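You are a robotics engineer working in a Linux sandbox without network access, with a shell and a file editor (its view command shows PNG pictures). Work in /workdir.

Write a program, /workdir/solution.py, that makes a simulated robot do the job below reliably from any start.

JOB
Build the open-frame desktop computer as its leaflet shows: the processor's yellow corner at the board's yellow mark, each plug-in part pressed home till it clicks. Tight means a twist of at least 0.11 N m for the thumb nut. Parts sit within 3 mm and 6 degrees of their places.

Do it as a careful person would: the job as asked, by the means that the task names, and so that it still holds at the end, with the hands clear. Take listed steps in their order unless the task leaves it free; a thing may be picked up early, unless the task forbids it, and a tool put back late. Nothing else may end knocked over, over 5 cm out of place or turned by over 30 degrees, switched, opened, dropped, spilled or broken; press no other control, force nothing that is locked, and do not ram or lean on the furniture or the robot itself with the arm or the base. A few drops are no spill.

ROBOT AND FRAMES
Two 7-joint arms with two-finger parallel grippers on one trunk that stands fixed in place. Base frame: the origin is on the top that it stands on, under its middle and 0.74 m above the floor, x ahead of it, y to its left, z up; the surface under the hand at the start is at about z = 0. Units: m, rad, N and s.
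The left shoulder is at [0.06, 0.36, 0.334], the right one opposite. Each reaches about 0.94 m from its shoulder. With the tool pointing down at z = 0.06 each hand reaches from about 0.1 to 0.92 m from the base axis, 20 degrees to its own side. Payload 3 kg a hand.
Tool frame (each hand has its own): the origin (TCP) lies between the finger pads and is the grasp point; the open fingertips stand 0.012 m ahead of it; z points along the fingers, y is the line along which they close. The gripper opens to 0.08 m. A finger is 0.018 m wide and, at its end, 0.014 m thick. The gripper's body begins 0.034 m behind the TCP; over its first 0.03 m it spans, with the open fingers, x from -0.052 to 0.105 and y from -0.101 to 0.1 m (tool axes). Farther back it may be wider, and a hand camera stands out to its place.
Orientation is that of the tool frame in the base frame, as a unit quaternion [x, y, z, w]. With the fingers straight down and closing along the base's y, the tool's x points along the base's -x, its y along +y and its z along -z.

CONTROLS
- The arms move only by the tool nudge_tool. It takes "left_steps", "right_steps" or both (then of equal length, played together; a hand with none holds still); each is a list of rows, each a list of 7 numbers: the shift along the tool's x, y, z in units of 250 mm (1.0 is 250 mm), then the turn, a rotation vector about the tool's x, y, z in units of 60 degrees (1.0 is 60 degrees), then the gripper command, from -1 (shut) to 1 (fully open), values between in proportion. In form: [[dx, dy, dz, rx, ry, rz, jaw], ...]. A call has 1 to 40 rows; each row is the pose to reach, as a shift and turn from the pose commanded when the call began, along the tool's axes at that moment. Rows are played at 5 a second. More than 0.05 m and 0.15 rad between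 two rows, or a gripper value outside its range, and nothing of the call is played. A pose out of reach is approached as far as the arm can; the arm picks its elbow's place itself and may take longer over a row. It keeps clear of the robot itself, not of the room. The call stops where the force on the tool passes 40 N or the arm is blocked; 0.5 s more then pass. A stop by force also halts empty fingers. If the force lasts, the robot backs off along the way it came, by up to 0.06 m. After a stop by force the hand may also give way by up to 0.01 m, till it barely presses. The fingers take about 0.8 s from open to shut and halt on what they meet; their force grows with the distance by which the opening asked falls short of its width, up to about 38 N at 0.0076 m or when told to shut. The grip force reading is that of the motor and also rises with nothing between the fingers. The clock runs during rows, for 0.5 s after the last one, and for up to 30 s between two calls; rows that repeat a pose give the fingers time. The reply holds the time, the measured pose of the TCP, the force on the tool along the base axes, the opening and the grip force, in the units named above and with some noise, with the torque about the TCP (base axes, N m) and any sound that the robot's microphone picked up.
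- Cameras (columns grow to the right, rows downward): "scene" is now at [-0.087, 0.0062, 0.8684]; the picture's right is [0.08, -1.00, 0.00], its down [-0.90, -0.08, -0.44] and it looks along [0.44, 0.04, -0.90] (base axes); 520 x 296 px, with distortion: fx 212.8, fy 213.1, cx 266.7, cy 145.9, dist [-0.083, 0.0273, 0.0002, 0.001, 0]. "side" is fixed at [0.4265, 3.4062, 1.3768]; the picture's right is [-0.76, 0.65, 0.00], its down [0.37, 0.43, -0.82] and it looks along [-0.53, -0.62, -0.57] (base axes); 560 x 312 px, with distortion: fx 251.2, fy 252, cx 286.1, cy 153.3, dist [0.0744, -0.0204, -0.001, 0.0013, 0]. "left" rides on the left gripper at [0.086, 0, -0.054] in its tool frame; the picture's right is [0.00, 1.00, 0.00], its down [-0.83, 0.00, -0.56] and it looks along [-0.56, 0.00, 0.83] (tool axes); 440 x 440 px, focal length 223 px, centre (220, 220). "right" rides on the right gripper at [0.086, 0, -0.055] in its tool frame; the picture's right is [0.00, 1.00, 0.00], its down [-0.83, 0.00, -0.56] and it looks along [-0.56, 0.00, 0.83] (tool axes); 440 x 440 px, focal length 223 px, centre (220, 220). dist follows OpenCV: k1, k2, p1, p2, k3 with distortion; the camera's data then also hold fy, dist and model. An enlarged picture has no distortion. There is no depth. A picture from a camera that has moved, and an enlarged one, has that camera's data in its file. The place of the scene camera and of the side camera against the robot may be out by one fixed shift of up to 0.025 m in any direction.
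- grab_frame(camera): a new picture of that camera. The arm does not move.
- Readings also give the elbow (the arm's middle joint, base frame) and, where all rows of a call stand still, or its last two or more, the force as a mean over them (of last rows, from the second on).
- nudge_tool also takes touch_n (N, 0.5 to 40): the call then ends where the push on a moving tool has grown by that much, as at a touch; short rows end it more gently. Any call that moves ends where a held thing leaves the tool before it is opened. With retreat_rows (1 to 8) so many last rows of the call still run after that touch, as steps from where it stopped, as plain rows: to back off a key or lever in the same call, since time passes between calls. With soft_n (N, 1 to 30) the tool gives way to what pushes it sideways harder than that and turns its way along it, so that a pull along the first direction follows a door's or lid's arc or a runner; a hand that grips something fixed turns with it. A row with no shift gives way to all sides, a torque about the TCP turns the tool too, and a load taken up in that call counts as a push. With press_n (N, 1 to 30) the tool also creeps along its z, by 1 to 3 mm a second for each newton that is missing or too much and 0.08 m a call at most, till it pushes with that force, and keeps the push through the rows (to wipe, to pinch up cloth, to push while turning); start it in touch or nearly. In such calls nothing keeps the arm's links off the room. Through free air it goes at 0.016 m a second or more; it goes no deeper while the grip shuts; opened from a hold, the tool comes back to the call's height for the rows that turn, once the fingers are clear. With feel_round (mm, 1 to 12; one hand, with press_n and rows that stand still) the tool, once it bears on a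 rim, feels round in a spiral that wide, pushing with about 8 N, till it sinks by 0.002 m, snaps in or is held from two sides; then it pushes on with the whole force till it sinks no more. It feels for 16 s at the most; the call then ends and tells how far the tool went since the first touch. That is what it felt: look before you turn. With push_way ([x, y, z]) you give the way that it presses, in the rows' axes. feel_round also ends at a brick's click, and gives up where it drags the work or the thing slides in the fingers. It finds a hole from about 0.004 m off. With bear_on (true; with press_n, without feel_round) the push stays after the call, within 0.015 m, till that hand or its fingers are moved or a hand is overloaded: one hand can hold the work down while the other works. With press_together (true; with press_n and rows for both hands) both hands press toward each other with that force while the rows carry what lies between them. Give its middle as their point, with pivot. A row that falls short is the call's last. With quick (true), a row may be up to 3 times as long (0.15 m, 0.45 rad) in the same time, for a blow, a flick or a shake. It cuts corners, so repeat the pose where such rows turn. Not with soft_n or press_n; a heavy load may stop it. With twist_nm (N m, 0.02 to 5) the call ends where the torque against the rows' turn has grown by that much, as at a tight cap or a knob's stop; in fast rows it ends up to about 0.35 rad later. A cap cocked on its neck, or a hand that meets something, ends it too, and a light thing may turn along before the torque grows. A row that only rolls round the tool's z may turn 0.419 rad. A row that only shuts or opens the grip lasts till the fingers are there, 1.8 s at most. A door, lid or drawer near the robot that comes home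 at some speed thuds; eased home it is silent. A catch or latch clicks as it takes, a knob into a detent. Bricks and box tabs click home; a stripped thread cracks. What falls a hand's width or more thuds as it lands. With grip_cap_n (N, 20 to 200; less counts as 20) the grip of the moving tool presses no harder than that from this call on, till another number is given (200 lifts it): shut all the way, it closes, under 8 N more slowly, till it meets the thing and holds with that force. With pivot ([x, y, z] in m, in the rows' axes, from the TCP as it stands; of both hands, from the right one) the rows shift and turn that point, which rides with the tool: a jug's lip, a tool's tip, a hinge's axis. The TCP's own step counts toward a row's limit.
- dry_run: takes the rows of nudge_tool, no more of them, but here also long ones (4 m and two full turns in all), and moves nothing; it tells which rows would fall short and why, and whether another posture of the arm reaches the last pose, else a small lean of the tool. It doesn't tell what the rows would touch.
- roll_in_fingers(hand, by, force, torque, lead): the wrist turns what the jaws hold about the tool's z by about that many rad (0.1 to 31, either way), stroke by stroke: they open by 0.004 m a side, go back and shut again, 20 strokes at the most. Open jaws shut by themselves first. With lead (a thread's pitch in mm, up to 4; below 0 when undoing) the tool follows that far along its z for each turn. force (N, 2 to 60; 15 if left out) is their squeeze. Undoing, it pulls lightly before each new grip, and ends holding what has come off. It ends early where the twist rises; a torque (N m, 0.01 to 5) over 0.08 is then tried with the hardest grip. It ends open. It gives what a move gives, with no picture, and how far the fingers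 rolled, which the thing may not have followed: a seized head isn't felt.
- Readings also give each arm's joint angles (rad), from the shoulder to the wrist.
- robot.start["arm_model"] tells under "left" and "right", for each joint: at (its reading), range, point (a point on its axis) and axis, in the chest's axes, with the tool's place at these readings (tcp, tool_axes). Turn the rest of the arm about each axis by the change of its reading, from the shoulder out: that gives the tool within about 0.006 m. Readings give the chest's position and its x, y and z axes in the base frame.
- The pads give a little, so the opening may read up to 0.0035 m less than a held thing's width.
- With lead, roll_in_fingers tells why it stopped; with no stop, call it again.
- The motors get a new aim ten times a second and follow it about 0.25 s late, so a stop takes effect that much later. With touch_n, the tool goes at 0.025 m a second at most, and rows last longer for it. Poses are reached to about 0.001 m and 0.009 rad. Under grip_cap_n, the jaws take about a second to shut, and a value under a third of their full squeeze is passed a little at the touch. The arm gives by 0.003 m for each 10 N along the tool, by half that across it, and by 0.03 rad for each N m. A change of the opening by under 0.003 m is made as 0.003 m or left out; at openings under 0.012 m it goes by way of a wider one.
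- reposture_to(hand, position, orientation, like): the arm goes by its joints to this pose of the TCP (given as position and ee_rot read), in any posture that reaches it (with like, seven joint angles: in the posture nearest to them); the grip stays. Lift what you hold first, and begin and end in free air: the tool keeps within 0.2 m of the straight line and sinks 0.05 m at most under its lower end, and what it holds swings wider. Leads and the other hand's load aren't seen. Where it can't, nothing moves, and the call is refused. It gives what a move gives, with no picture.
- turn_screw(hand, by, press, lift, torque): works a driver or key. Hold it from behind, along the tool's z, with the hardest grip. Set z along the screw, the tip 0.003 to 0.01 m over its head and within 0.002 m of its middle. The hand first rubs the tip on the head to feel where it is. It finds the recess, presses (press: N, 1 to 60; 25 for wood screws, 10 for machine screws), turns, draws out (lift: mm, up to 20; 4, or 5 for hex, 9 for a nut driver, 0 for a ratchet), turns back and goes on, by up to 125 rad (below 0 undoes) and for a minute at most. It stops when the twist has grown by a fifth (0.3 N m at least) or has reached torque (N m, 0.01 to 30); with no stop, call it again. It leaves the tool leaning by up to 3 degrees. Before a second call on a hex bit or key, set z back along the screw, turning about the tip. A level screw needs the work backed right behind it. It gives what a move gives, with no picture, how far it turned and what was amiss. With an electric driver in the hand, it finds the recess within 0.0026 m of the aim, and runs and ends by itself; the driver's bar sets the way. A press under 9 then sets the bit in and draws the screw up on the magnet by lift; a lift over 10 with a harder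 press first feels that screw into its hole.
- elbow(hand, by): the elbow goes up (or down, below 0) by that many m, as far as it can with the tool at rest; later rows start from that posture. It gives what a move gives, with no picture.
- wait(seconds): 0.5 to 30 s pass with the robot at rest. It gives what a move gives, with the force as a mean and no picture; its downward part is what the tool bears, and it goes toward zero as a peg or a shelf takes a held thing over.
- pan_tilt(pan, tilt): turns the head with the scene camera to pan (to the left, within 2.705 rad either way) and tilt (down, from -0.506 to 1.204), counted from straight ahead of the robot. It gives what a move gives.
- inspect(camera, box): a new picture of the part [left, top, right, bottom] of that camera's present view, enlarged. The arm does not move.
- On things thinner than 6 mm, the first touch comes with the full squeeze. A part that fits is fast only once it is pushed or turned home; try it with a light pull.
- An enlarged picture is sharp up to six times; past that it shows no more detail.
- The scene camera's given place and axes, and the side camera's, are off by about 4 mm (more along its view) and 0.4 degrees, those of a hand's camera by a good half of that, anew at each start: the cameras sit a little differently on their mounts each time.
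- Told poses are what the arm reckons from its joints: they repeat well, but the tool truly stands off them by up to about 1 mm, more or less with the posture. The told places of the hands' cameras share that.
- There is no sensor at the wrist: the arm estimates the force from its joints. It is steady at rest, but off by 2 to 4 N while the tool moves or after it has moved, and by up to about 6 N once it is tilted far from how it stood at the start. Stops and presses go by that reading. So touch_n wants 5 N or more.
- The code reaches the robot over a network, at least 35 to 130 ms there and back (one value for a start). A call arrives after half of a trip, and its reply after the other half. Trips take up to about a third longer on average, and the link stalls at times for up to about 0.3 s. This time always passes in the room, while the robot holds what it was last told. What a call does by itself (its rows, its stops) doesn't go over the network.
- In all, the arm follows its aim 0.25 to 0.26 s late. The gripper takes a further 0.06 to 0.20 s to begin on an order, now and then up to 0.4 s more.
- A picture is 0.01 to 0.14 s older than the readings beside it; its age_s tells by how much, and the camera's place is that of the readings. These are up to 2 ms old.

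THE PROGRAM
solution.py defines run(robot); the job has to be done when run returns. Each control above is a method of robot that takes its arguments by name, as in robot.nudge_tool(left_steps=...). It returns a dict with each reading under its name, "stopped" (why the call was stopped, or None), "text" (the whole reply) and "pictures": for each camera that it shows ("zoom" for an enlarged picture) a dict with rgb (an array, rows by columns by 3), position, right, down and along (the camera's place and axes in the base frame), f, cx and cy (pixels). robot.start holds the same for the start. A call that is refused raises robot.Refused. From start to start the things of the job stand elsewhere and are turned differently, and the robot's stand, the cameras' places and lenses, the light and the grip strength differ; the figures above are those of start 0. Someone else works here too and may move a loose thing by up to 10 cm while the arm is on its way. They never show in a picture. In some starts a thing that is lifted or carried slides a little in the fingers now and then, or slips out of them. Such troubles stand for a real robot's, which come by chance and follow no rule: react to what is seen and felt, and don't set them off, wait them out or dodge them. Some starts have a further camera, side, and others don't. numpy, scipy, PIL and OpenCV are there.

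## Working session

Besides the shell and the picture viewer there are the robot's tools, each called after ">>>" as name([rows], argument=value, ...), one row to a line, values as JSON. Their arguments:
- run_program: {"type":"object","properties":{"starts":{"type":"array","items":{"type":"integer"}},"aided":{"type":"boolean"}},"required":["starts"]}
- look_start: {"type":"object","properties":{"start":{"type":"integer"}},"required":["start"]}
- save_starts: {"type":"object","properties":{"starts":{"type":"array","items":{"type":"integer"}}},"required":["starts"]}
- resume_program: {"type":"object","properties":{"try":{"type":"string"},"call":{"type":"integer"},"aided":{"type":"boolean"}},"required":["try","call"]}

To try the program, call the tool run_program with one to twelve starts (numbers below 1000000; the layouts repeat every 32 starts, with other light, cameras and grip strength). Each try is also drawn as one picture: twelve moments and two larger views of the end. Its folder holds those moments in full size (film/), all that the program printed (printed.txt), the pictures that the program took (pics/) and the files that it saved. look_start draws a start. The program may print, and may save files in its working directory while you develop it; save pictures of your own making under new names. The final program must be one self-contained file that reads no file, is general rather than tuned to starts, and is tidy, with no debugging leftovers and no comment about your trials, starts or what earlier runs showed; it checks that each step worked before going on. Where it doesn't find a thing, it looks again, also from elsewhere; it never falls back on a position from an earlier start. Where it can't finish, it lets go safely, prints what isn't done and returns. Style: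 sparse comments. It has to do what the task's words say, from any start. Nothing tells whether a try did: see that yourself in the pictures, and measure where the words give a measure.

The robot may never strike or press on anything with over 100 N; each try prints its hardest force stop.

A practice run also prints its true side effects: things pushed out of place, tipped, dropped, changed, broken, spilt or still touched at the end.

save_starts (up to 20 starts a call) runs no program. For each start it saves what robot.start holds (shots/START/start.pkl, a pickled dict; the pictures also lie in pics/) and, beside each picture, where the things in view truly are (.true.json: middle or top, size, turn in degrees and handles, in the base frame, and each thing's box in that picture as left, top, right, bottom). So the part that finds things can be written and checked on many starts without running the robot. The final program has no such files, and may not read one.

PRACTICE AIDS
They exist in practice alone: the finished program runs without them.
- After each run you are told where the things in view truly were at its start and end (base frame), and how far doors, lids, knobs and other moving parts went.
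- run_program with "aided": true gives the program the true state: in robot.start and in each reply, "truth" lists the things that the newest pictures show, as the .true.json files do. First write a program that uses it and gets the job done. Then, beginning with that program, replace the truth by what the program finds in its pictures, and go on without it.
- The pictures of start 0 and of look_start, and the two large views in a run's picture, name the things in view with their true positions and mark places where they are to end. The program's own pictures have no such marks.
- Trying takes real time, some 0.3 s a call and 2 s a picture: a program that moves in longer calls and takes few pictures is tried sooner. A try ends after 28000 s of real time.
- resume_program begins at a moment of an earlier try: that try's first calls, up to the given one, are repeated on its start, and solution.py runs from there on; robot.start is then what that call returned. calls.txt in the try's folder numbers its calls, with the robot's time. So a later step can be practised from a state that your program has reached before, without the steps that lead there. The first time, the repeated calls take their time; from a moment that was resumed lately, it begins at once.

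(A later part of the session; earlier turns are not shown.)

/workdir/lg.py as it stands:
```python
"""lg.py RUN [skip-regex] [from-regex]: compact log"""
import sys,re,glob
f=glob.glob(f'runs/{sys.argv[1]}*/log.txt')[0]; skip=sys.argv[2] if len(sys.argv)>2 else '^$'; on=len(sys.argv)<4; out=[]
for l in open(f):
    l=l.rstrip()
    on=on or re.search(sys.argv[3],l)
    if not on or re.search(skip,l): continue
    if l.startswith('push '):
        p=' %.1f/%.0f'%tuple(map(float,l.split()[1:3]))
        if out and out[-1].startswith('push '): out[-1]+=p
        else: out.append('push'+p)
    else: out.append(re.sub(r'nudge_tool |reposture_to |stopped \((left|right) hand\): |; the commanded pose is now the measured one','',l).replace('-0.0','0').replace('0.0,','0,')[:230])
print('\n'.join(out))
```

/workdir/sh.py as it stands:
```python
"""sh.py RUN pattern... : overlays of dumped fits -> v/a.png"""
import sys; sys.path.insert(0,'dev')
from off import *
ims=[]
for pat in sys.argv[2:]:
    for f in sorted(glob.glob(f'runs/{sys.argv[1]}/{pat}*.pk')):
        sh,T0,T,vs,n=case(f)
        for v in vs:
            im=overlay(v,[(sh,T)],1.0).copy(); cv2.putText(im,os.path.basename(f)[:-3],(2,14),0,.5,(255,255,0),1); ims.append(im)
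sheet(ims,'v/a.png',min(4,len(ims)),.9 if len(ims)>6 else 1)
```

```bash
cd /workdir; cat dev/p7_job.py
```

```text
# ---------------------------------------------------------------- the job

# Where else to try, along and across the hand, when a part rests on the rim of its seat.
ASIDE = [(0, 0), (1.3, 0), (-1.3, 0), (0, 1.2), (0, -1.2), (2.6, 0), (-2.6, 0)]


def leaning(thing, angle, heading):
    """The thing's pose tipped by that angle, its lowest point staying level."""
    axis = pose(rz=heading)[:3, 1]
    T = pose(*thing.middle) @ twist(np.r_[0, 0, 0, angle * axis]) @ pose(*-thing.middle) @ thing.T
    return shifted(T, z=thing.points[:, 2].min() - apply(T, thing.part.shape.points)[:, 2].min())


class Job:
    def __init__(self, robot):
        self.robot, self.bench, self.seats = robot, Bench(robot), []

    def list_seats(self):
        frame, board = self.bench.frame, self.bench.board
        self.seats = [
            *(Seat(SPACER, frame, (x, y, 12), 26) for x, y in STUDS), Seat(BOARD, frame, (0, 0, 29), 12.2),
            *(Seat(NUT, board, (x, y, 0), 9.2) for x, y in STUDS),
            Seat(DRIVE, board, (-14, -47, 3), 4.3, 2.8), Seat(PROCESSOR, board, (-10, 12, 3), 2.9, 3.2),
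            Seat(STICK, board, (4, 73, 2.5), 9.5), Seat(WIRELESS, board, (-36, 73, 1.5), 5.5),
            Seat(SINK, board, (-10, 12, 7.3), 7), Seat(FAN, board, (-10, 12, 41.8), 5.6),
            Seat(MEMORY, board, (35, 4, 2), 5.4, 3.5), Seat(MEMORY, board, (56, 4, 2), 5.4, 3.5),
            Seat(BUTTON, board, (76, -46, 1.5), 7.5), Seat(POWER, board, (77, 4, 2), 10), Seat(CARD, board, (-11, -71, 2.5), 9)]

    def build(self):
        while self.seats:
            self.fill(self.seats[0])
            checkpoint(self, len(self.seats) - 1, self.seats.pop(0))  #dbg
            continue  #dbg
            del self.seats[0]

    def fill(self, seat):
        bench = self.bench
        for _ in range(8):
            loose = [thing for thing in bench.things if thing.part is seat.part and not thing.fitted]
            thing = min(loose, key=lambda t: gap(t.T, seat.T)[0]) if loose else bench.seek(seat.part)
            try:
                if self.set_in(self.take(thing, seat), seat):
                    thing.put(seat.T, seat.base)
                    thing.fitted = True
                    if seat.part is BOARD:
                        thing.put(thing.T, None)
                        bench.board = thing
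                        bench.frame.put(bench.frame.T, thing)
                        for other in self.seats[1:]:
                            other.base = thing
                    return
            except Lost:
                log('LOST', thing.part.name, show(thing.T))  #dbg
                bench.forget(thing)
                for arm in bench.arms:
                    arm.rise()
        raise Trouble(f'the {seat.part.name} would not go in')

    # ---- looking closely

    def viewpoint(self, arm, tool, height):
        """Goes to a place above and beside the pose that is `height` short of the tool's."""
        self.bench.use(arm)
        q = arm.posture(tool, arm.space(hands=False), False)[1]
        if q is None:
            return False
        space, options = arm.space(), []
        for k, (x, y) in enumerate([(-60, 0), (-35, 40), (-35, -40), (0, 50), (0, -50), (45, 0), (0, 0)]):
            free, above, angles = arm.lifted(tool @ pose(x, y, -height), q, space, 20, -tool[:3, 2])
            options.append((min(free, 15) - k / 2, above, angles))
            if free > 14:
                break
        free, above, q = max(options, key=lambda option: option[0])
        return np.isfinite(free) and arm.go(above, q)

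    def come_near(self, arm, goal):
        return arm.glide(goal @ pose(z=min(0.0, (inv(goal) @ arm.aim)[2, 3])), goal)

    def locate(self, thing, views, reach, leans=()):
        """Corrects the pose of a part from pictures; it may have tipped by any of `leans`."""
        part, shape, middle = thing.part, thing.part.shape, thing.middle
        self.bench.dress(views, thing)
        spin = 0 if part.turns == 0 and abs(thing.T[2, 2]) > 0.9 else min(4.0, 150 / part.radius)
        axes, shifts = pose(*middle), grid((reach, reach, 4.5 if thing.fallen else 1.5), 1.5)

        def best(poses, loose):
            guesses = [turned(T, middle, rz=k * spin) for T in poses for k in ((0, -1, 1) if spin else (0,))]
            free = (3, 3, 3, 4, 4, spin) if loose else (3, 3, 1, 0.3, 0.3, spin)
            return search(shape, guesses, views, shifts, free, 'table', 1.5, axes, 3 + 3 * loose)

        askew = np.abs(thing.T[2, :3]).max() < 0.999
        fit = best([thing.T], askew or thing.fallen)
        if leans and fit.score < 0.75:
            tipped = best([leaning(thing, angle, heading) for angle in leans for heading in range(0, 360, 45)], True)
            log('  tipped', tipped.score, show(tipped.T), 'plain', fit.score)  #dbg
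            fit = tipped if tipped.score > fit.score + 0.1 else fit
        if part.rivals and thing.on is None:
            fits = [fit] + [search(shape, [fit.T @ turn], views, grid((3, 3, 0), 1.5), (3, 3, 1, 0.3, 0.3, 2), 'table', 1.5, axes)
                            for turn in part.rivals]
            log('  rivals', [(round(f.score, 2), round(off_colour(shape, f.T, views), 2)) for f in fits])  #dbg
            fit = max(fits, key=lambda option: option.score - off_colour(shape, option.T, views))
        log('locate', part.name, fit.score, round(off_colour(shape, fit.T, views), 2), show(fit.T), 'moved', untwist(inv(axes) @ fit.T @ inv(thing.T) @ axes))  #dbg
        dump('loc', self.robot, views, shape, thing.T, fit.T)  #dbg
        if fit.score > 0.35:
            thing.put(fit.T, thing.on)
        return fit.score > 0.35

    def regard(self, arm):
        """Corrects the pose of the held part, which may have slid down or swung in the fingers."""
        thing = arm.held
        views = self.bench.dress([arm.frame_on(np.vstack([thing.points, thing.points + 6 * DOWN]), 5)], thing)
        shape, T, long = thing.part.shape, thing.T, thing.part.radius > 35
        tilt = min(0.5, (thing.part.radius / 60) ** 2)
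        fit = refine(shape, T, views, (0.6, 0.4, 0.3, tilt, tilt, tilt), 'any', arm.T)
        down = unit(DOWN - DOWN @ arm.T[:3, 1] * arm.T[:3, 1])
        slides = np.outer(np.arange(-1, max(1.0, self.depth(arm)), 0.5), down)
        for swings, shifts, free in [(range(-8, 9, 2) if long else [0], slides, (0.4, 0.4, 2, tilt, 2 if long else tilt, tilt)),
                                     (range(-42, 43, 3), grid((12, 0, 12), 1) @ arm.T[:3, :3].T, (2, 0.4, 2, tilt, 3, tilt))]:
            slid = search(shape, [arm.T @ pose(ry=angle) @ thing.local for angle in swings], views, shifts, free, 'any', 1, arm.T, 6)
            log('regard', thing.part.name, fit.score, untwist(inv(arm.T) @ fit.T @ inv(thing.local))[[0, 1, 2, 4]], slid.score, untwist(inv(arm.T) @ slid.T @ inv(thing.local))[[0, 1, 2, 4]], 'SLID' * int(slid.score > fit.score + 0.1))  #dbg
            fit = slid if slid.score > fit.score + 0.1 else fit
            if fit.score > 0.35:
                break
        dump('held', self.robot, views, shape, T, fit.T)  #dbg
        if fit.score < 0.35:
            self.put_down(arm)
        thing.put(fit.T, arm)

    def depth(self, arm):
        """How far the fingertips reach past the held part's near face."""
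        part, local = arm.held.part, arm.held.local
        line = apply(inv(local), [(x, 0, z) for z in np.arange(-22, 12, 0.5) for x in (-7, 0, 7)])
        within = ((line > part.body[:, 0]) & (line < part.body[:, 1])).all(1)
        return 34 - within.argmax() // 3 * 0.5 if within.any() else 0.0

    # ---- taking

    def take(self, thing, seat):
        for _ in range(8):
            planner = Planner(self.bench, thing)
            plan = planner.direct(seat)
            if plan.cost > 16:
                plan = min(plan, planner.relayed(seat), key=lambda option: option.cost)
            if plan.arm is None:
                break
            arm, grip = plan.arm, plan.grip
            log('plan', thing.part.name, plan.cost, arm.side, 'grip', show(grip.T), 'depth', grip.depth, 'open', plan.opening, show(plan.tool), plan.second and show(plan.second.T))  #dbg
            thing.put(plan.tool @ inv(grip.T), thing.on)
            if self.grasp(arm, thing, grip, plan.opening):
                arm.move(shifted(arm.aim, z=30), touch_n=25)
                arm.rise()
                self.regard(arm)
                return arm if plan.second is None else self.hand_over(arm, plan.second)
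        raise Trouble(f'no grip on the {thing.part.name}')

    def examine(self, arm, thing, grip, opening):
        """Looks at the thing and its neighbours from two places; tells whether the grip still suits."""
        planned, back = thing.T @ grip.T, grip.depth + 18
        leans = (8, 16, 24, 32) if thing.fallen else (7, 14, 21) if thing.part in (PROCESSOR, CARD) and thing.on is None else ()
        views = [arm.frame_on(thing.points, 14)]
        if not self.locate(thing, views, 9, leans):
            raise Lost
        for other in self.bench.things:
            if (other is not thing and other.on is None and other.part is not FOOTING and other.part is not REST
                    and room_for(planned, opening, [(other.part.shape, other.T)], False) < 5 and other.part.radius < 100):
                self.locate(other, [arm.frame_on(other.points, 10)], 4.5)
        tool = thing.T @ grip.T
        if not near(tool, planned, 20, 14):
            return False
        if not self.come_near(arm, tool @ pose(z=-back)):
            thing.refused.append((arm.side, tool))
            return False
        if not self.locate(thing, views + [arm.frame_on(thing.points, 8)], 3):
            raise Lost
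        tool = thing.T @ grip.T
        log('room', room_for(tool, opening, self.bench.standing(thing)))  #dbg
        return near(tool, planned, 20, 14) and room_for(tool, opening, self.bench.standing(thing)) > -0.3

    def grasp(self, arm, thing, grip, opening):
        arm.open_to(max(opening, 50))
        if self.viewpoint(arm, thing.T @ grip.T, grip.depth + 18):
            if not self.examine(arm, thing, grip, opening):
                return False
            tool = thing.T @ grip.T
            arm.open_to(opening)
            arm.move(tool @ pose(z=-grip.depth - 6), tool, step=4, touch_n=7)
            if near(arm.T, tool, 1.5, 2):
                arm.open_to(0)
                log('width', arm.width, 'for', grip.width, 'N', arm.squeeze, untwist(inv(tool) @ arm.T)[:3])  #dbg
                if -3.5 < arm.width - grip.width < 1.5:
                    self.attach(arm, thing, grip)
                    return True
                arm.open_to(opening)
            log('MISSED', untwist(inv(tool) @ arm.T))  #dbg
            arm.move(arm.aim @ pose(z=-grip.depth - 18), step=8)
        thing.refused.append((arm.side, thing.T @ grip.T))
        return False

    def attach(self, arm, thing, grip):
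        """The pads centre the part and square it."""
        off = untwist(inv(arm.T) @ thing.T @ grip.T) * (1, 0, 1, 0, thing.part.radius > 15, 0)
        thing.local, thing.on, thing.fallen = twist(off) @ inv(grip.T), arm, False

    def hand_over(self, giver, grip):
        thing, taker = giver.held, giver.other
        for T, q in self.meetings(giver, grip):
            taker.park()
            if not giver.go(T @ inv(thing.local), q):
                continue
            self.regard(giver)
            if self.grasp(taker, thing, grip, grip.width + 10):
                giver.open_to(loosened(giver.width + 2))
                giver.move(giver.aim @ pose(z=-40), step=8)
                giver.glide(giver.aim @ pose(z=-70))
                giver.park()
                self.regard(taker)
                return taker
        taker.park()
        self.put_down(giver)

    def meetings(self, giver, grip):
        """Poses of the held part at which the other hand can take it, with the giver's joint angles."""
        thing, taker = giver.held, giver.other
        turns = Rotation.random(4000, random_state=0).as_matrix()
        liking = sum(turns @ G[:3, 2] @ unit(np.array([0.3, -np.sign(arm.home[1, 3]), -1]))
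                     for arm, G in ((giver, inv(thing.local)), (taker, grip.T)))
        options = []
        for k, i in enumerate(np.argsort(-liking)[:240:8]):
            T = pose(380 + 60 * (k % 2), 0, 220 + 60 * (k % 3))
            T[:3, :3] = turns[i]
            T = T @ pose(*-thing.part.shape.middle)
            cost, q = giver.posture(T @ inv(thing.local), giver.space(taker.q), True, False)
            if q is not None:
                options.append((cost + taker.posture(T @ grip.T, taker.space(q, False), False, False)[0], T, q))
        options.sort(key=lambda option: option[0])
        log('meetings', np.array([o[0] for o in options]))  #dbg
        return [(T, q) for cost, T, q in options[:3] if np.isfinite(cost)]

    def put_down(self, arm):
        """Lays the held part on a free patch of the bench, to be found anew."""
        thing, bench = arm.held, self.bench
        log('PUT DOWN', thing.part.name)  #dbg
        side = np.sign(arm.home[1, 3])
        spots = np.array([(x, side * y, 10.0) for x in range(100, 560, 20) for y in range(0, 500, 20)])
        spots = spots[norm(spots[:, :2] - arm.chain.points[0, :2], axis=1) > 300]
        free = np.min([box_distance(spots, *b) for b in bench.boxes() + bench.room], 0)
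        bench.use(arm)
        for x, y, _ in spots[np.argsort(-free)[:12]]:
            if arm.go(hand_down(x, y, 60 + 2 * thing.part.radius)):
                arm.move(hand_down(x, y, 13), step=5, touch_n=6)
                arm.open_to(80)
                thing.put(thing.T, None)
                arm.move(shifted(arm.aim, z=50), step=10)
                raise Lost
        raise Trouble(f'no place to lay the {thing.part.name} down')

    # ---- setting

    def align(self, arm, seat):
        """Brings the held part over its seat; gives the height at which the hand has to let go."""
        thing, base = arm.held, seat.base
        for _ in range(3):
            planner = Planner(self.bench, thing)
            _, rise, tool = planner.easiest(arm, planner.endings(Grip(inv(thing.local), arm.width + 1), seat))
            if tool is None:
                break
            seat.local = inv(base.T) @ tool @ thing.local
            points, before = apply(seat.T, thing.part.shape.points), thing.local
            if not self.viewpoint(arm, tool, seat.mouth + 24):
                thing.refused.append((arm.side, tool))
                continue
            views = [arm.frame_on(points, 45)]
            if not self.find_seat(seat, views):
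                self.bench.find_base(base)
                continue
            self.regard(arm)
            self.come_near(arm, self.tool_at(arm, seat, seat.mouth + 16))
            self.find_seat(seat, views + [arm.frame_on(points, 45)])
            if thing.part in (SPACER, NUT):
                self.find_stud(arm, seat)
            self.regard(arm)
            if near(before, thing.local, 3, 3):
                log('rise', rise, 'depth', self.depth(arm))  #dbg
                return rise
        self.put_down(arm)

    def find_seat(self, seat, views):
        base = seat.base
        self.bench.dress(views, base)
        fit = search(base.part.shape, [base.T], views, grid((6, 6, 0), 1.5), (3, 3, 1, 0, 0, 1), 'table', 1.5, pose(*seat.T[:3, 3]))
        log('base', fit.score, (fit.T @ seat.local - seat.T)[:3, 3], show(fit.T)[[0, 1, 2, 5]])  #dbg
        dump('base', self.robot, views, base.part.shape, base.T, fit.T)  #dbg
        if fit.score > 0.25:
            base.put(fit.T, base.on)
        return fit.score > 0.25

    def find_stud(self, arm, seat):
        tip = shifted(seat.T, z=seat.mouth - 9.2)
        views = self.bench.dress([arm.frame_on(apply(tip, STUD.shape.points), 8)], self.bench.frame)
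        fit = search(STUD.shape, [tip], views, grid((2, 2, 0), 0.25), (1, 1, 0, 0, 0, 0), 'any', 0.25)
        log('stud', fit.score, (fit.T - tip)[:2, 3])  #dbg
        dump('stud', self.robot, views, STUD.shape, tip, fit.T)  #dbg
        if fit.score > 0.45:
            seat.local = seat.local @ inv(tip) @ fit.T

    def tool_at(self, arm, seat, rise):
        return shifted(seat.T, z=rise) @ inv(arm.held.local)

    def height(self, arm, seat):
        return arm.held.T[2, 3] - seat.T[2, 3]

    def set_in(self, arm, seat):
        """Sets the held part in and lets it go; tells whether it is home."""
        thing, clicks = arm.held, self.bench.clicks
        for attempt in range(3):
            rise = self.align(arm, seat)
            if self.lower(arm, seat, rise, attempt > 0):
                break
        else:
            self.put_down(arm)
        if seat.part is NUT:
            return self.screw_down(arm, seat)
        self.ease(arm)
        arm.open_to(loosened(arm.width + 1))
        thing.put(seat.T, seat.base)
        arm.move(shifted(arm.aim, z=30), step=8)
        arm.rise()
        if self.bench.clicks > clicks:
            return True
        if rise and not self.sits(arm, thing, seat):
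            return False
        if seat.clicks:
            self.press(thing)
        return self.bench.clicks > clicks or not seat.clicks

    def lower(self, arm, seat, rise, firm):
        """Lowers the held part to `rise` above its seat, or into it; feels about if it rests on the rim."""
        clicks = self.bench.clicks
        arm.move(self.tool_at(arm, seat, seat.mouth + 8), step=8)
        for x, y in ASIDE:
            def at(height):
                return self.tool_at(arm, seat, height) @ pose(x, y)
            arm.move(at(seat.mouth + 3), step=4, touch_n=10)
            rest = arm.force[2]
            arm.move(at(rise or -3.5), step=2, touch_n=7)
            log('lowered', x, y, untwist(inv(seat.T) @ arm.held.T)[:3], arm.force[2] - rest)  #dbg
            if rise:
                if self.height(arm, seat) < rise + 1.5:
                    return True
            elif not seat.clicks:
                if self.height(arm, seat) < (6.8 if seat.part is NUT else 3.5):
                    return True
            else:
                self.push(arm, rest, 12, clicks)
                if firm or self.height(arm, seat) < seat.mouth - 2:
                    self.push(arm, rest, 32, clicks)
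                log('pushed', untwist(inv(seat.T) @ arm.held.T)[:3])  #dbg
                if self.bench.clicks > clicks:
                    return True
            arm.move(at(seat.mouth + 4), step=4)
        arm.move(self.tool_at(arm, seat, seat.mouth + 20), step=8)
        return False

    def push(self, arm, rest, most, clicks):
        """Pushes down by steps until it clicks or the force has grown from `rest` by `most`."""
        for _ in range(20):
            log('push', arm.T[2, 3], arm.force[2] - rest)  #dbg
            if self.bench.clicks > clicks or arm.force[2] - rest > most or not arm.move(shifted(arm.aim, z=-1.5), step=1):
                break

    def ease(self, arm):
        arm.move(shifted(arm.aim, z=max(0.0, arm.T[2, 3] - arm.aim[2, 3])))

    def sits(self, arm, thing, seat):
        """Looks from above whether a part that was let go lies within its seat."""
        arm.open_to(max(arm.jaw, 50))
        if not self.viewpoint(arm, arm.aim @ pose(z=(inv(arm.aim) @ thing.T)[2, 3] - thing.part.body[2, 1]), 30):
            return True
        views = [arm.frame_on(thing.points, 20)]
        self.find_seat(seat, views)
        if not self.locate(thing, views, 4.5):
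            raise Lost
        off = untwist(inv(seat.T) @ thing.T)
        log('sits', off)  #dbg
        return np.abs(off[:2]).max() < 1.3 and abs(off[5]) < 3

    def press(self, thing):
        """Presses on the part's top with shut fingers."""
        planner = Planner(self.bench, thing)
        top = apply(thing.T, (*thing.part.body[:2].mean(1), thing.part.body[2, 1] + 12))
        tools = [hand_down(*top, yaw_of(thing.T) + yaw) for yaw in range(0, 360, 90)]
        options = [(tightness(room_for(tool, 0, planner.things)), None, tool) for tool in tools]
        (_, _, tool), arm = min(((planner.easiest(arm, options), arm) for arm in self.bench.arms),
                                key=lambda pair: pair[0][0] + 0.002 * gap(pair[1].T, thing.T)[0])
        if tool is not None and self.viewpoint(arm, tool, 25):
            arm.open_to(0)
            self.come_near(arm, shifted(tool, z=25))
            arm.move(shifted(tool, z=10), step=8)
            rest, clicks = arm.force[2], self.bench.clicks
            arm.move(shifted(tool, z=-3), step=2, touch_n=6)
            self.push(arm, rest, 30, clicks)
            log('pressed', arm.T[2, 3] - tool[2, 3], self.bench.clicks - clicks)  #dbg
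            arm.move(shifted(tool, z=25), step=8)
            arm.rise()

    # ---- the thumb nuts

    def arc(self, arm, tool, nut):
        """How far the open hand can roll either way from that pose."""
        things, ends = self.bench.standing(nut), []
        for way in -2, 2:
            angle, q = 0, arm.q
            while abs(angle) < 48:
                T = tool @ pose(rz=angle + way)
                (q,), (solved,) = arm.chain.solve(T, [q], rounds=6)
                if not solved or room_for(T, 19.5, things) < 0.7 or arm.space().clearance(q, False)[0] < 0:
                    break
                angle += way
            ends.append(angle)
        return ends

    def screw_down(self, arm, seat):
        """Turns the nut by strokes until it has come down and resists; tells whether it did."""
        nut, squeeze = arm.held, arm.squeeze
        tool = hand_down(*seat.T[:2, 3], seat.T[2, 3] + 16.5, yaw_of(arm.aim) + 180)
        low, high = self.arc(arm, tool, nut)
        log('arc', low, high, show(tool))  #dbg
        span = max(high - low, 10)
        rolls = [tool @ pose(rz=angle) for angle in np.linspace(low, low + span, int(span / 23.5) + 2)]
        self.ease(arm)
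        arm.open_to(19.5)
        nut.put(shifted(seat.T, z=4.3), seat.base)
        arm.move(rolls[0])
        first, down = self.nut_height(arm, nut), 0.0
        stroke = ([(T, 0) for T in rolls + rolls[-1:]] + [(T, 19.5) for T in rolls[::-1] + rolls[:1]])
        count, turned_by = 40 // len(stroke), 0
        while down < 3.2 and turned_by < 2600 and (turned_by < 900 or down > 0.7):
            if turned_by == 0 or down < 0.3 and turned_by > 400:
                for _ in range(int(200 / span) + 1):
                    arm.move(rolls[0] @ pose(z=-0.5))
                    arm.open_to(0)
                    arm.move(rolls[-1] @ pose(z=0.7))
                    arm.open_to(19.5)
                arm.move(rolls[0])
            arm.play(stroke * count)
            turned_by += count * span
            down = first - self.nut_height(arm, nut)
            log('strokes', turned_by, down)  #dbg
        stops = []
        while down > 2 and len(stops) * span < 1000 and sum(stops[-5:]) < 3:
            arm.move(rolls[0])
            arm.open_to(0)
            stops.append(not arm.move(rolls[-1], twist_nm=0.007 * squeeze))
            arm.open_to(19.5)
        arm.move(rolls[0])
        if stops:
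            arm.play(stroke * min(count, int(70 / span) + 1))
        log('nut end', ''.join('.X'[s] for s in stops), first - self.nut_height(arm, nut), self.nut_height(arm, nut) - seat.T[2, 3], 't', self.robot.t)  #dbg
        arm.move(shifted(arm.aim, z=35), step=8)
        arm.rise()
        return sum(stops[-5:]) >= 3 or down > 3.2

    def nut_height(self, arm, nut):
        views = self.bench.dress([arm.frame_on(nut.points, 10)], nut)
        fit = search(NUT.shape, [nut.T], views, grid((0, 1, 5), 0.5) @ arm.T[:3, :3].T, (0.1, 1, 2, 0, 0, 0), 'any', 0.5, arm.T)
        log('  nut seen', fit.score, (fit.T - nut.T)[:3, 3])  #dbg
        return fit.T[2, 3]

    def withdraw(self):
        for arm in self.bench.arms:
            if arm.held:
                with contextlib.suppress(Lost, Trouble):
                    self.put_down(arm)
                if arm.held and arm.width < 0.7:
                    self.bench.forget(arm.held)
        for arm in self.bench.arms:
            with contextlib.suppress(Lost, Trouble):
                arm.park()


def run(robot):
    job = Job(robot)
    try:
        job.bench.overview()
        job.bench.survey()
        job.list_seats()
        job.build()
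    except (Trouble, robot.Refused) as trouble:
        undone = ', '.join(seat.part.name for seat in job.seats) or 'every step'
        print(f'Stopped: {trouble}. Not done: {undone}.')
    job.withdraw()
```

```bash
cd /workdir; cat dev/dev.py dev/m4.py dev/ck.py dev/ed.py; sed -i "s/l.startswith('push'):/l.startswith('push '):/; s/out\[-1\].startswith('push')/out[-1].startswith('push ')/" lg.py; python3 lg.py 029 | head -150
```

```text
import pickle, time, traceback, json, base64
np.set_printoptions(suppress=True, precision=2, linewidth=200)
LOG = open('log.txt', 'w')
PARTS = {k: v for k, v in globals().items() if isinstance(v, Part)}
def log(*a):
    print(*[round(float(x), 2) if isinstance(x, (float, np.floating)) else ','.join('%.1f' % v for v in x) if isinstance(x, np.ndarray) and x.ndim == 1 else x for x in a], file=LOG, flush=True)
def show(T):
    return np.r_[T[:3, 3], Rotation.from_matrix(T[:3, :3]).as_euler('xyz', degrees=True)]
class Spy:
    def __init__(s, robot):
        s.r = robot; s.start = robot.start; s.Refused = robot.Refused; s.n = 0; s.full = open('full.txt', 'w'); s.t = 0; s.t0 = time.time()
    def __getattr__(s, name):
        def f(**kw):
            s.n += 1
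            brief = {k: (np.round(v[-1], 3).tolist(), len(v)) if k.endswith('_steps') else v for k, v in kw.items()}
            try: r = getattr(s.r, name)(**kw)
            except s.Refused as e:
                log('#%d' % s.n, name, 'REFUSED', e); print('#%d' % s.n, name, brief, 'REFUSED', e, file=s.full, flush=True); raise
            print('#%d' % s.n, name, brief, '\n' + r['text'], file=s.full, flush=True)
            s.t = r.get('t', s.t)
            if name == 'inspect' or name == 'wait' and 'heard' not in r['text'] and not r['stopped']: pass
            else:
                extra = [l for l in r['text'].split('\n') if l and not l.startswith(('t:', 'left_', 'right_', 'chest', 'head pan', 'left joints allow', 'right joints allow', 'stops so far'))]
                side = kw.get('hand') or ('left' if 'left_steps' in kw else 'right')
                opts = {k: v for k, v in kw.items() if not k.endswith('_steps') and k not in ('hand', 'position', 'orientation', 'like')}
                if (extra or set(opts) - {'touch_n', 'pan', 'tilt'} or r['stopped']) and side + '_position' in r:
                    log('#%d' % s.n, name, opts, 'z %.1f F' % (1000 * r[side + '_position'][2]), np.array(r[side + '_contact_force']), 'Mz', r[side + '_moment'][2], 'w %.1f' % (1000 * r[side + '_grip_width']), ' | '.join(extra).replace('the force on the tool changed by as much as was asked', 'TOUCH').replace("; the commanded pose now lies on the row's line, as far along as the tool got", ' (on line)'))
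            return r
        return f
def checkpoint(job, label, *_):
    import io, sys, types
    def plain(o, memo):
        if isinstance(o, Spy): return ('@', 'robot')
        if isinstance(o, Part): return ('@', [k for k, v in PARTS.items() if v is o][0])
        if type(o).__name__ in ('Thing', 'Arm', 'Bench', 'Job', 'Chain', 'Seat', 'Grip'):
            if id(o) not in memo:
                memo[id(o)] = None; memo[id(o)] = (type(o).__name__, {k: plain(v, memo) for k, v in o.__dict__.items()})
            return ('#', id(o))
        if isinstance(o, list): return [plain(x, memo) for x in o]
        if isinstance(o, tuple): return ('()', [plain(x, memo) for x in o])
        if isinstance(o, dict): return ('{}', [(plain(k, memo), plain(v, memo)) for k, v in o.items()])
        if isinstance(o, View): return None
        return o
    memo = {}; root = plain(job, memo)
    pickle.dump((job.robot.n, root, memo), open('ck_%s.pk' % label, 'wb'))
    log('== checkpoint', label, 'call', job.robot.n, 't', job.robot.t, 'real %.0f' % (time.time() - job.robot.t0))
def restore(data, robot):
    n, root, memo = pickle.loads(data); made = {k: object.__new__(globals()[c]) for k, (c, _) in memo.items()}
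    def back(o):
        if isinstance(o, list): return [back(x) for x in o]
        if isinstance(o, tuple):
            t, v = o
            return (robot if v == 'robot' else PARTS[v]) if t == '@' else made[v] if t == '#' else tuple(back(x) for x in v) if t == '()' else {back(a): back(b) for a, b in v}
        return o
    for k, (c, d) in memo.items(): made[k].__dict__.update({a: back(b) for a, b in d.items()})
    robot.n = n
    return back(root)
def dump(tag, robot, views, shape, T0, T):
    names = {id(p.shape): k for k, p in PARTS.items()}
    def name(sh): return names.get(id(sh)) or [(s.points, s.paint) for s in sh.solids]
    pickle.dump(dict(shape=name(shape), T0=T0, T=T, views=[dict(rgb=v.rgb, f=v.f, c=v.c, T=v.T, others=[(name(s), X) for s, X in v.others]) for v in views]), open('%03d_%s.pk' % (robot.n, tag), 'wb'))
def run(robot):
    robot=Spy(robot)
    try:
        job=restore(STATE,robot); b=job.bench
        b.clicks=0; b.last_seen={}; b.shunned=[]
        for t in b.things: t.fallen=False
        job.list_seats(); job.seats=job.seats[-3:]
        job.build(); job.withdraw()
    except Exception: log(traceback.format_exc()); print('EXC')
import glob,os,sys
os.makedirs('/tmp/ck',exist_ok=True)
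_src=''.join(open(p).read() for p in sorted(glob.glob('/workdir/dev/p[0-9]_*.py')))+'\n'+open('/workdir/dev/dev.py').read().replace("open('log.txt', 'w')","sys.stdout")
open('/tmp/ck/all.py','w').write(_src); exec(compile(_src,'/tmp/ck/all.py','exec'))
class Dummy: n=0
def state(run,label): return restore(open(f'/workdir/runs/{run}/ck_{label}.pk','rb').read(),Dummy())
def sub(p,*pairs):
    p='/workdir/dev/'+p; s=open(p).read()
    for a,b in pairs:
        assert s.count(a)==1,(p,a,s.count(a)); s=s.replace(a,b)
    open(p,'w').write(s)
def cut(p,a,b,new):
    p='/workdir/dev/'+p; s=open(p).read(); i=s.index(a); j=s.index(b,i) if b else len(s)
    open(p,'w').write(s[:i]+new+s[j:])
found power button 0.86 291.2,-294.5,16.0,-162.9,90,0.0
plan power button 8.2 left grip -9.0,0,4.0,0,90,0.0 depth 11 open 32.0 287.4,-293.3,25.0,180,0,-17.1 0,0,28.0,180,0,180.0
  tipped 0.72 293.1,-294.8,16.7,34.4,88.6,-163.1 plain 0.72
  rivals [(np.float64(0.72), np.float64(0.25)), (np.float64(0.52), np.float64(0.25))]
locate power button 0.72 0.25 293.1,-294.9,16.6,40.6,88.5,-156.8 moved 1.9,-0.3,0.8,-0.6,1.3,-0.3
  rivals [(np.float64(0.57), np.float64(0.25)), (np.float64(0.44), np.float64(0.25))]
locate power button 0.57 0.25 293.2,-295.1,17.5,-79.9,88.6,82.4 moved 0.2,-0.2,0.7,2.0,-1.5,-0.3
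room 6.74
width 15.2 for 16.0 N 37.8 0,0.2,-0.1
regard power button 0.73 -0.2,0,0.3,0.0 0.73 -0.3,0,0.4,0.0
meetings 0.9,1.0,1.1,1.1,1.1,1.2,1.3,1.3,1.3,1.3,1.3,1.3,1.6,1.7,1.7,1.8,1.9,2.0,2.0,2.0,2.1,2.2,2.3,2.4,2.4,2.4,2.9,inf
regard power button 0.74 -0.1,0,0.1,0.0 0.74 -0.1,0,0.1,0
locate power button 0.57 0.32 385.0,4.1,327.8,11.1,31.2,-118.1 moved -0.2,-0.4,-1.2,-1.2,-0.2,2.1
locate power button 0.6 0.3 384.7,4.3,328.5,10.3,31.1,-119.7 moved -0.3,0.2,0.7,0.2,0.6,-1.2
room 10.0
width 15.2 for 16.0 N 38.0 0.4,0.2,0.1
regard power button 0.65 -0.2,0,-0.1,0.0 0.65 0.2,0,-0.4,0.0
base 0.5 -0.7,0.8,-0.4 362.6,78.7,29.0,-91.8
regard power button 0.56 0.2,0.1,-0.1,0 0.56 0.1,0.1,0,0
base 0.63 -0.1,-0.1,0.2 362.8,78.4,29.2,-92.0
regard power button 0.63 0.1,0,-0.1,0 0.63 0.2,0,-0.2,0
rise 0.0 depth 8.0
#548 {'touch_n': 7} z 64.4 F -0.4,0.5,2.9 Mz 0.06 w 15.2 stopped in row 5 (right hand): TOUCH (on line)
lowered 0 0 0.1,-0.1,6.1 1.9
push 64.4/2 64.1/6 63.7/8 62.8/9 62.2/11
#553 {} z 59.3 F -2.0,-1.1,7.1 Mz 0.04 w 15.2 heard: snap
push 59.3/6 59.3/6
pushed 0,0,1.0
== checkpoint 2 call 557 t 682.2 real 99
plan power module 2.78 right grip 0,0,38.0,180,0,180.0 depth 14 open 66.0 421.3,-175.8,47.0,180,0,-90.9 None
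locate power module 0.74 0.15 420,-175.9,9.1,0.1,0.3,89.8 moved -1.2,0,0,-0.3,0,0.8
locate power module 0.74 0.38 420,-175.9,9.2,0.1,0.2,89.9 moved 0,0,0.1,0.1,0.1,0.1
room 10.0
width 49.2 for 50.0 N 37.4 0,0,0.3
regard power module 0.66 -0.5,-0.1,0.2,0.1 0.66 -0.5,-0.1,0.2,0.0
base 0.52 0.1,0.2,-0.1 362.9,78.6,29.1,-92.0
regard power module 0.65 0.1,0.2,0.3,-0.3 0.69 -0.4,0.1,0.7,-0.4
base 0.53 0,-0.1,0.1 362.9,78.5,29.2,-92.1
regard power module 0.67 -0.2,0,0.1,-0.3 0.67 -0.3,0,0.2,-0.3
rise 0.0 depth 13.5
#586 {'touch_n': 7} z 74.6 F 1.6,1.7,-2.3 Mz 0.03 w 49.2 stopped in row 7 (right hand): TOUCH (on line)
lowered 0 0 0.6,-0.1,5.0 -3.8
push 74.6/-4 74.6/-2 74.6/3 74.5/6 73.9/11 73.9/10 73.4/13 73.4/13
#593 {} z 70.3 F -2.4,0.6,11.9 Mz 0.12 w 49.2 heard: snap
push 70.3/10
pushed 0.6,-0.4,0.7
== checkpoint 1 call 597 t 723.5 real 135
plan graphics card 7.08 left grip -19.8,-0.2,37.5,90,0,0.0 depth 14 open 73.0 159.2,-185.0,16.8,180,0,88.5 43.2,-7.6,60,180,0,0.0
locate graphics card 0.79 0.47 121.7,-163.8,17.3,90.1,-0.2,89.0 moved -0.7,0.7,0.3,0.2,0.1,0.6
locate graphics card 0.71 0.4 122.1,-163.2,17.4,90.2,0.3,88.8 moved 0.4,0.3,-0.1,-0.5,0.2,-0.3
room 5.67
#610 {'touch_n': 7} z 30.0 F 0.2,-1.5,1.4 Mz 0.15 w 72.9 stopped in row 7 (left hand): TOUCH (on line)
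MISSED -0.1,-0.5,-12.9,-0.1,0,0.2
plan graphics card 7.07 left grip -45.0,-0.2,37.5,90,0,0.0 depth 14 open 73.0 158.6,-209.0,17.3,-179.8,0.3,88.8 18.0,-7.6,60,180,0,0.0
locate graphics card 0.81 0.47 121.7,-163.7,17.1,90.2,-0.1,89.0 moved -0.5,-0.3,-0.1,0.4,-0.1,0.2
locate graphics card 0.8 0.45 121.9,-163.5,17.4,90,-0.1,89.0 moved 0.2,0.2,0.4,0,-0.2,0.0
room 5.87
#621 {'touch_n': 7} z 30.3 F 0.9,-1.2,0.1 Mz 0.08 w 72.9 stopped in row 7 (left hand): TOUCH (on line)
MISSED -0.1,0,-13.2,0.2,0.1,-0.1
plan graphics card 7.06 left grip -32.4,-0.2,37.5,90,0,0.0 depth 14 open 73.0 158.8,-196.6,17.1,-180,-0.1,89.0 30.6,-7.6,60,180,0,0.0
locate graphics card 0.81 0.48 121.4,-164.3,17.2,90.3,-0.1,89.1 moved -0.5,-0.7,-0.4,0.1,0.3,0.1
locate graphics card 0.74 0.44 121.8,-163.6,17.4,90.3,0.2,88.9 moved 0.4,0.5,0.2,-0.3,0,-0.2
room 5.67
#632 {'touch_n': 7} z 30.0 F 1.0,-1.3,0.6 Mz 0.13 w 72.9 stopped in row 7 (left hand): TOUCH (on line)
MISSED -0.6,-0.4,-12.9,-0.1,-0.2,-0.2
plan graphics card 7.43 left grip 55.8,-0.2,37.5,90,0,0.0 depth 14 open 73.0 160.4,-108.6,16.9,-179.7,0.2,88.9 -7.2,-7.6,60,180,0,0.0
locate graphics card 0.78 0.33 121.8,-163.5,17.7,90.3,0.1,89.2 moved -0.1,0.3,0.3,0.1,0,0.3
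locate graphics card 0.49 0.29 122.2,-163.4,17.9,90.2,-0.1,89.0 moved 0.5,0,0.3,0.1,0,-0.3
room 6.19
width 57.0 for 57.0 N 38.2 0.1,-0.4,-0.4
regard graphics card 0.83 0.1,0,0,-0.2 0.83 0.1,0,0,-0.2
meetings 1.4,1.4,1.4,1.4,1.5,1.5,1.6,1.6,1.8,2.0,2.0,2.0,2.1,2.1,2.2,2.4,2.5,2.6,2.8,2.8,3.9,4.5,5.5,6.0,6.4,inf,inf
regard graphics card 0.79 -0.1,0,0,0 0.79 -0.2,0,0.1,0
locate graphics card 0.72 0.12 423.0,29.8,312.2,49.0,-57.0,41.5 moved -0.2,2.9,-4.3,1.0,-0.4,-1.4
locate graphics card 0.63 0.1 422.8,28.3,313.9,48.5,-56.4,43.0 moved 0.4,-1.0,1.9,-0.6,0.3,1.0
room 10.0
width 19.2 for 18.8 N 37.7 -0.4,-0.1,0.3
regard graphics card 0.65 -1.1,-0.2,-1.1,-0.3 0.68 0.8,0,-2.5,0.2
base 0.36 0.2,-0.3,-0.4 363.1,78.2,28.8,-92.1
regard graphics card 0.66 -0.1,0.1,-0.1,0.4 0.69 0,0.2,-0.5,0.4
base 0.39 -0.1,-0.1,0.6 363.0,78.1,29.3,-92.1
regard graphics card 0.62 -0.1,0,-0.1,0.0 0.62 0,0,-0.2,0.0
rise 0.0 depth 19.5
#685 {'touch_n': 7} z 97.6 F 0.5,1.3,0.7 Mz 0.12 w 19.2 stopped in row 6 (right hand): TOUCH (on line)
lowered 0 0 -0.4,0.2,7.4 0.5
push 97.6/0 97.7/5 97.5/8 97.1/10 96.4/12 95.9/14 95.9/14 94.4/15 93.9/15 93.3/16 93.3/20 93.2/24 93.1/27 93.1/32 93.0/33
pushed -4.0,1.1,2.8
#701 {'touch_n': 7} z 93.7 F 0.9,2.3,1.4 Mz 0.1 w 19.2 stopped in row 8 (right hand): TOUCH (on line)
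lowered 1.3 0 -0.1,0.4,3.4 -0.3
push 93.7/-0 93.7/2 93.7/7 93.7/9 93.6/13 93.6/13 93.6/15 93.5/20 93.6/22 93.6/26 93.5/29 93.4/34
pushed -1.9,0.6,3.2
#714 {'touch_n': 7} z 93.7 F 0.8,1.9,0.6 Mz 0.16 w 19.2 stopped in row 7 (right hand): TOUCH (on line)
lowered -1.3 0 -2.3,0,3.4 0.0
push 93.7/0 93.8/1 93.7/6 93.6/8 93.6/14 93.6/14 93.6/15 93.3/20 93.3/22 93.3/27 93.3/29 93.4/34
pushed -4.5,0.3,3.2
#727 {'touch_n': 7} z 93.5 F 2.3,-1.0,0.7 Mz 0.13 w 19.2 stopped in row 7 (right hand): TOUCH (on line)
lowered 0 1.2 -1.4,-0.4,3.3 -0.4
push 93.5/-0 93.6/2 93.5/6 93.5/8 93.4/13 93.4/13 93.5/15 93.4/20 93.4/21 93.5/26 93.4/29 93.2/31 93.1/35
pushed -3.4,-0.3,2.9
#741 {'touch_n': 7} z 93.6 F 0.4,1.2,0.6 Mz 0.18 w 19.2 stopped in row 8 (right hand): TOUCH (on line)
lowered 0 -1.2 -1.4,0,3.3 1.0
push 93.6/1 93.6/3 93.6/9 93.5/11 93.5/15 93.5/15 93.5/18 93.4/22 93.4/25 93.4/29 93.4/31 93.3/36
pushed -2.9,0.8,3.1
#754 {'touch_n': 7} z 93.8 F 1.6,1.0,2.3 Mz 0.18 w 19.2 stopped in row 6 (right hand): TOUCH (on line)
lowered 2.6 0 1.8,-0.3,3.6 2.5
push 93.8/2 93.7/5 93.6/9 93.5/11 93.5/16 93.5/16 93.6/18 93.6/23 93.6/25 93.5/29 93.5/31 93.4/34
pushed -0.7,0.4,3.2
#767 {'touch_n': 7} z 93.4 F -0.1,0.9,0.9 Mz 0.09 w 19.2 stopped in row 8 (right hand): TOUCH (on line)
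lowered -2.6 0 -4.0,-0.6,3.2 0.3
push 93.4/0 93.4/1 93.4/7 93.4/10 93.3/14 93.3/14 93.1/16 93.3/21 93.2/23 93.2/27 93.2/30 93.1/31
#778 {} z 88.0 F -0.5,-5.6,24.1 Mz 0.16 w 19.2 heard: snap
push 88.0/24
pushed -6.4,-0.2,-2.3
== checkpoint 0 call 782 t 948.2 real 387
```

```bash
cd /workdir; cat tr.py; python3 tr.py 029 right 683 702; python3 tr.py 029 right 765 781; ls runs/029*/ runs/029*/film | head -80
```

```text
import sys,re,numpy as np
run,side,a,b=sys.argv[1],sys.argv[2],int(sys.argv[3]),int(sys.argv[4]); k=int(sys.argv[5]) if len(sys.argv)>5 else 1
for blk in open(f'runs/{run}/full.txt').read().split('\n#'):
    m=re.match(r'#?(\d+) (\w+)',blk)
    if m and a<=int(m[1])<=b and (int(m[1])-a)%k==0 and side+'_position' in blk:
        g=lambda n: np.array(eval(re.search(side+'_'+n+r': (.*)',blk)[1]))
        print(m[1],m[2][:5],(g('position')*1000).round(1),g('contact_force'),g('moment'),g('grip_width')*1000,'SNAP' if 'heard' in blk else '')
runs/029_start0/:
501_loc.pk
505_loc.pk
512_held.pk
515_held.pk
521_loc.pk
525_loc.pk
534_held.pk
537_base.pk
539_held.pk
543_base.pk
545_held.pk
561_loc.pk
565_loc.pk
572_held.pk
575_base.pk
577_held.pk
581_base.pk
583_held.pk
604_loc.pk
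608_loc.pk
615_loc.pk
619_loc.pk
626_loc.pk
630_loc.pk
637_loc.pk
641_loc.pk
648_held.pk
651_held.pk
656_loc.pk
660_loc.pk
670_held.pk
674_base.pk
676_held.pk
680_base.pk
682_held.pk
calls.txt
ck_0.pk
ck_1.pk
ck_2.pk
film
film.png
full.txt
log.txt
pics
printed.txt
solution.py

runs/029_start0/film:
00_291s.png
01_323s.png
02_359s.png
03_399s.png
04_442s.png
05_498s.png
06_583s.png
07_647s.png
08_717s.png
09_796s.png
10_883s.png
11_952s.pngTraceback (most recent call last):
  File "/workdir/tr.py", line 3, in <module>
    for blk in open(f'runs/{run}/full.txt').read().split('\n#'):
               ~~~~^^^^^^^^^^^^^^^^^^^^^^^^
FileNotFoundError: [Errno 2] No such file or directory: 'runs/029/full.txt'
Traceback (most recent call last):
  File "/workdir/tr.py", line 3, in <module>
    for blk in open(f'runs/{run}/full.txt').read().split('\n#'):
               ~~~~^^^^^^^^^^^^^^^^^^^^^^^^
FileNotFoundError: [Errno 2] No such file or directory: 'runs/029/full.txt'
```

```bash
cd /workdir; sed -i "s#open(f'runs/{run}/full.txt')#open(__import__('glob').glob(f'runs/{run}*/full.txt')[0])#" tr.py; python3 tr.py 029 right 683 702; python3 tr.py 029 right 765 781; python3 sh.py 029 682_held 680_base
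```

```text
683 nudge [285.   98.3 107.3] [ 1.4 -0.9  0.6] [ 0.07 -0.08  0.15] 19.2 
684 nudge [284.9  98.4 102.7] [ 0.8 -0.7  0.2] [ 0.1  -0.08  0.15] 19.2 
685 nudge [285.5  99.1  97.6] [0.5 1.3 0.7] [-0.26 -0.17  0.12] 19.2 
686 nudge [285.6  98.7  97.7] [0.5 0.3 5.4] [-0.35 -0.04  0.06] 19.2 
687 nudge [285.7  98.9  97.5] [ 0.4 -0.4  8.1] [-0.51 -0.02  0.03] 19.2 
688 nudge [285.7  99.3  97.1] [ 0.2  1.1 10.6] [-0.51 -0.03  0.06] 19.2 
689 nudge [285.3  99.7  96.4] [ 1.3  1.2 11.7] [-0.5  -0.08  0.04] 19.2 
690 nudge [285.8 100.2  95.9] [-0.2  3.4 14.2] [-0.52  0.02  0.02] 19.2 
691 nudge [285.7 101.3  94.4] [-0.3  4.1 14.8] [-0.5  -0.03  0.01] 19.2 
692 nudge [285.8 101.5  93.9] [-0.3  5.5 14.8] [-0.49  0.   -0.05] 19.2 
693 nudge [285.7 101.6  93.3] [ 0.1  4.2 16.7] [-0.48 -0.1   0.01] 19.2 
694 nudge [286.  101.5  93.3] [-2.   2.6 20.5] [-0.53  0.    0.03] 19.2 
695 nudge [285.8 101.6  93.2] [-1.1  0.8 24.6] [-0.5  -0.1   0.07] 19.2 
696 nudge [285.9 101.6  93.1] [-1.5 -0.3 27.2] [-0.49 -0.07  0.07] 19.2 
697 nudge [285.9 101.8  93.1] [-2.5 -2.  32.1] [-0.46 -0.07  0.07] 19.2 
698 nudge [286.  101.9  93. ] [-2.6 -0.3 33.6] [-0.44 -0.07  0.09] 19.2 
699 nudge [285.   98.2 102.9] [1.5 1.3 1.7] [-0.18  0.    0.04] 19.2 
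700 nudge [285.2  97.5 101.6] [1.1 1.1 1.7] [-0.15 -0.09  0.09] 19.2 
701 nudge [285.4  97.9  93.7] [0.9 2.3 1.4] [-0.3  -0.07  0.1 ] 19.2 
702 nudge [285.   97.4  93.7] [2.6 3.6 3.3] [-0.18 -0.26  0.11] 19.2 
765 nudge [283.3  96.6 102.4] [-0.2  0.7  0. ] [-0.01 -0.15  0.09] 19.2 
766 nudge [283.8 101.1 101.4] [-0.5 -0.1  0.6] [ 0.02 -0.14  0.14] 19.2 
767 nudge [284.2 102.   93.4] [-0.1  0.9  0.9] [-0.06 -0.05  0.09] 19.2 
768 nudge [284.3 102.   93.4] [2.8 2.  1.5] [ 0.07 -0.2   0.16] 19.2 
769 nudge [284.3 102.   93.4] [1.5 0.1 7.3] [ 0.1  -0.21  0.15] 19.2 
770 nudge [284.3 102.5  93.4] [ 0.6 -1.7 10.7] [ 0.03 -0.2   0.07] 19.2 
771 nudge [284.4 102.5  93.3] [-0.4 -1.8 15. ] [ 0.08 -0.22  0.06] 19.2 
772 nudge [284.4 102.9  93.1] [-0.6 -2.3 17.1] [ 0.03 -0.18  0.04] 19.2 
773 nudge [284.6 103.4  93.3] [-1.3 -3.4 21.7] [-0.02 -0.19  0.02] 19.2 
774 nudge [284.7 103.6  93.2] [-1.7 -2.2 23.7] [-0.07 -0.19  0.  ] 19.2 
775 nudge [284.5 103.9  93.2] [-0.5 -3.7 27.7] [-0.17 -0.3   0.01] 19.2 
776 nudge [284.6 104.2  93.2] [-3.  -5.1 30.3] [-0.18 -0.26 -0.01] 19.2 
777 nudge [284.4 104.4  93.1] [-1.7 -3.1 31.2] [-0.21 -0.36  0.  ] 19.2 
778 nudge [284.6 103.6  88. ] [-0.5 -5.6 24.1] [ 0.29 -0.2   0.16] 19.2 SNAP
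779 nudge [284.2 102.2  88.1] [3.7 3.8 0. ] [ 0.15 -0.34  0.17] 19.2 
780 nudge [283.3 101.6  87.8] [-0.8  1.2 -0.6] [-0.19 -0.14  0.1 ] 24.1 
781 nudge [283.1 101.3 116.4] [1.3 2.5 0. ] [-0.21  0.    0.06] 24.1 Traceback (most recent call last):
  File "/workdir/sh.py", line 10, in <module>
    sheet(ims,'v/a.png',min(4,len(ims)),.9 if len(ims)>6 else 1)
    ~~~~~^^^^^^^^^^^^^^^^^^^^^^^^^^^^^^^^^^^^^^^^^^^^^^^^^^^^^^^
  File "/workdir/dev/off.py", line 17, in sheet
    h=max(i.shape[0] for i in ims);w=max(i.shape[1] for i in ims);r=(len(ims)+cols-1)//cols
ValueError: max() iterable argument is empty
```

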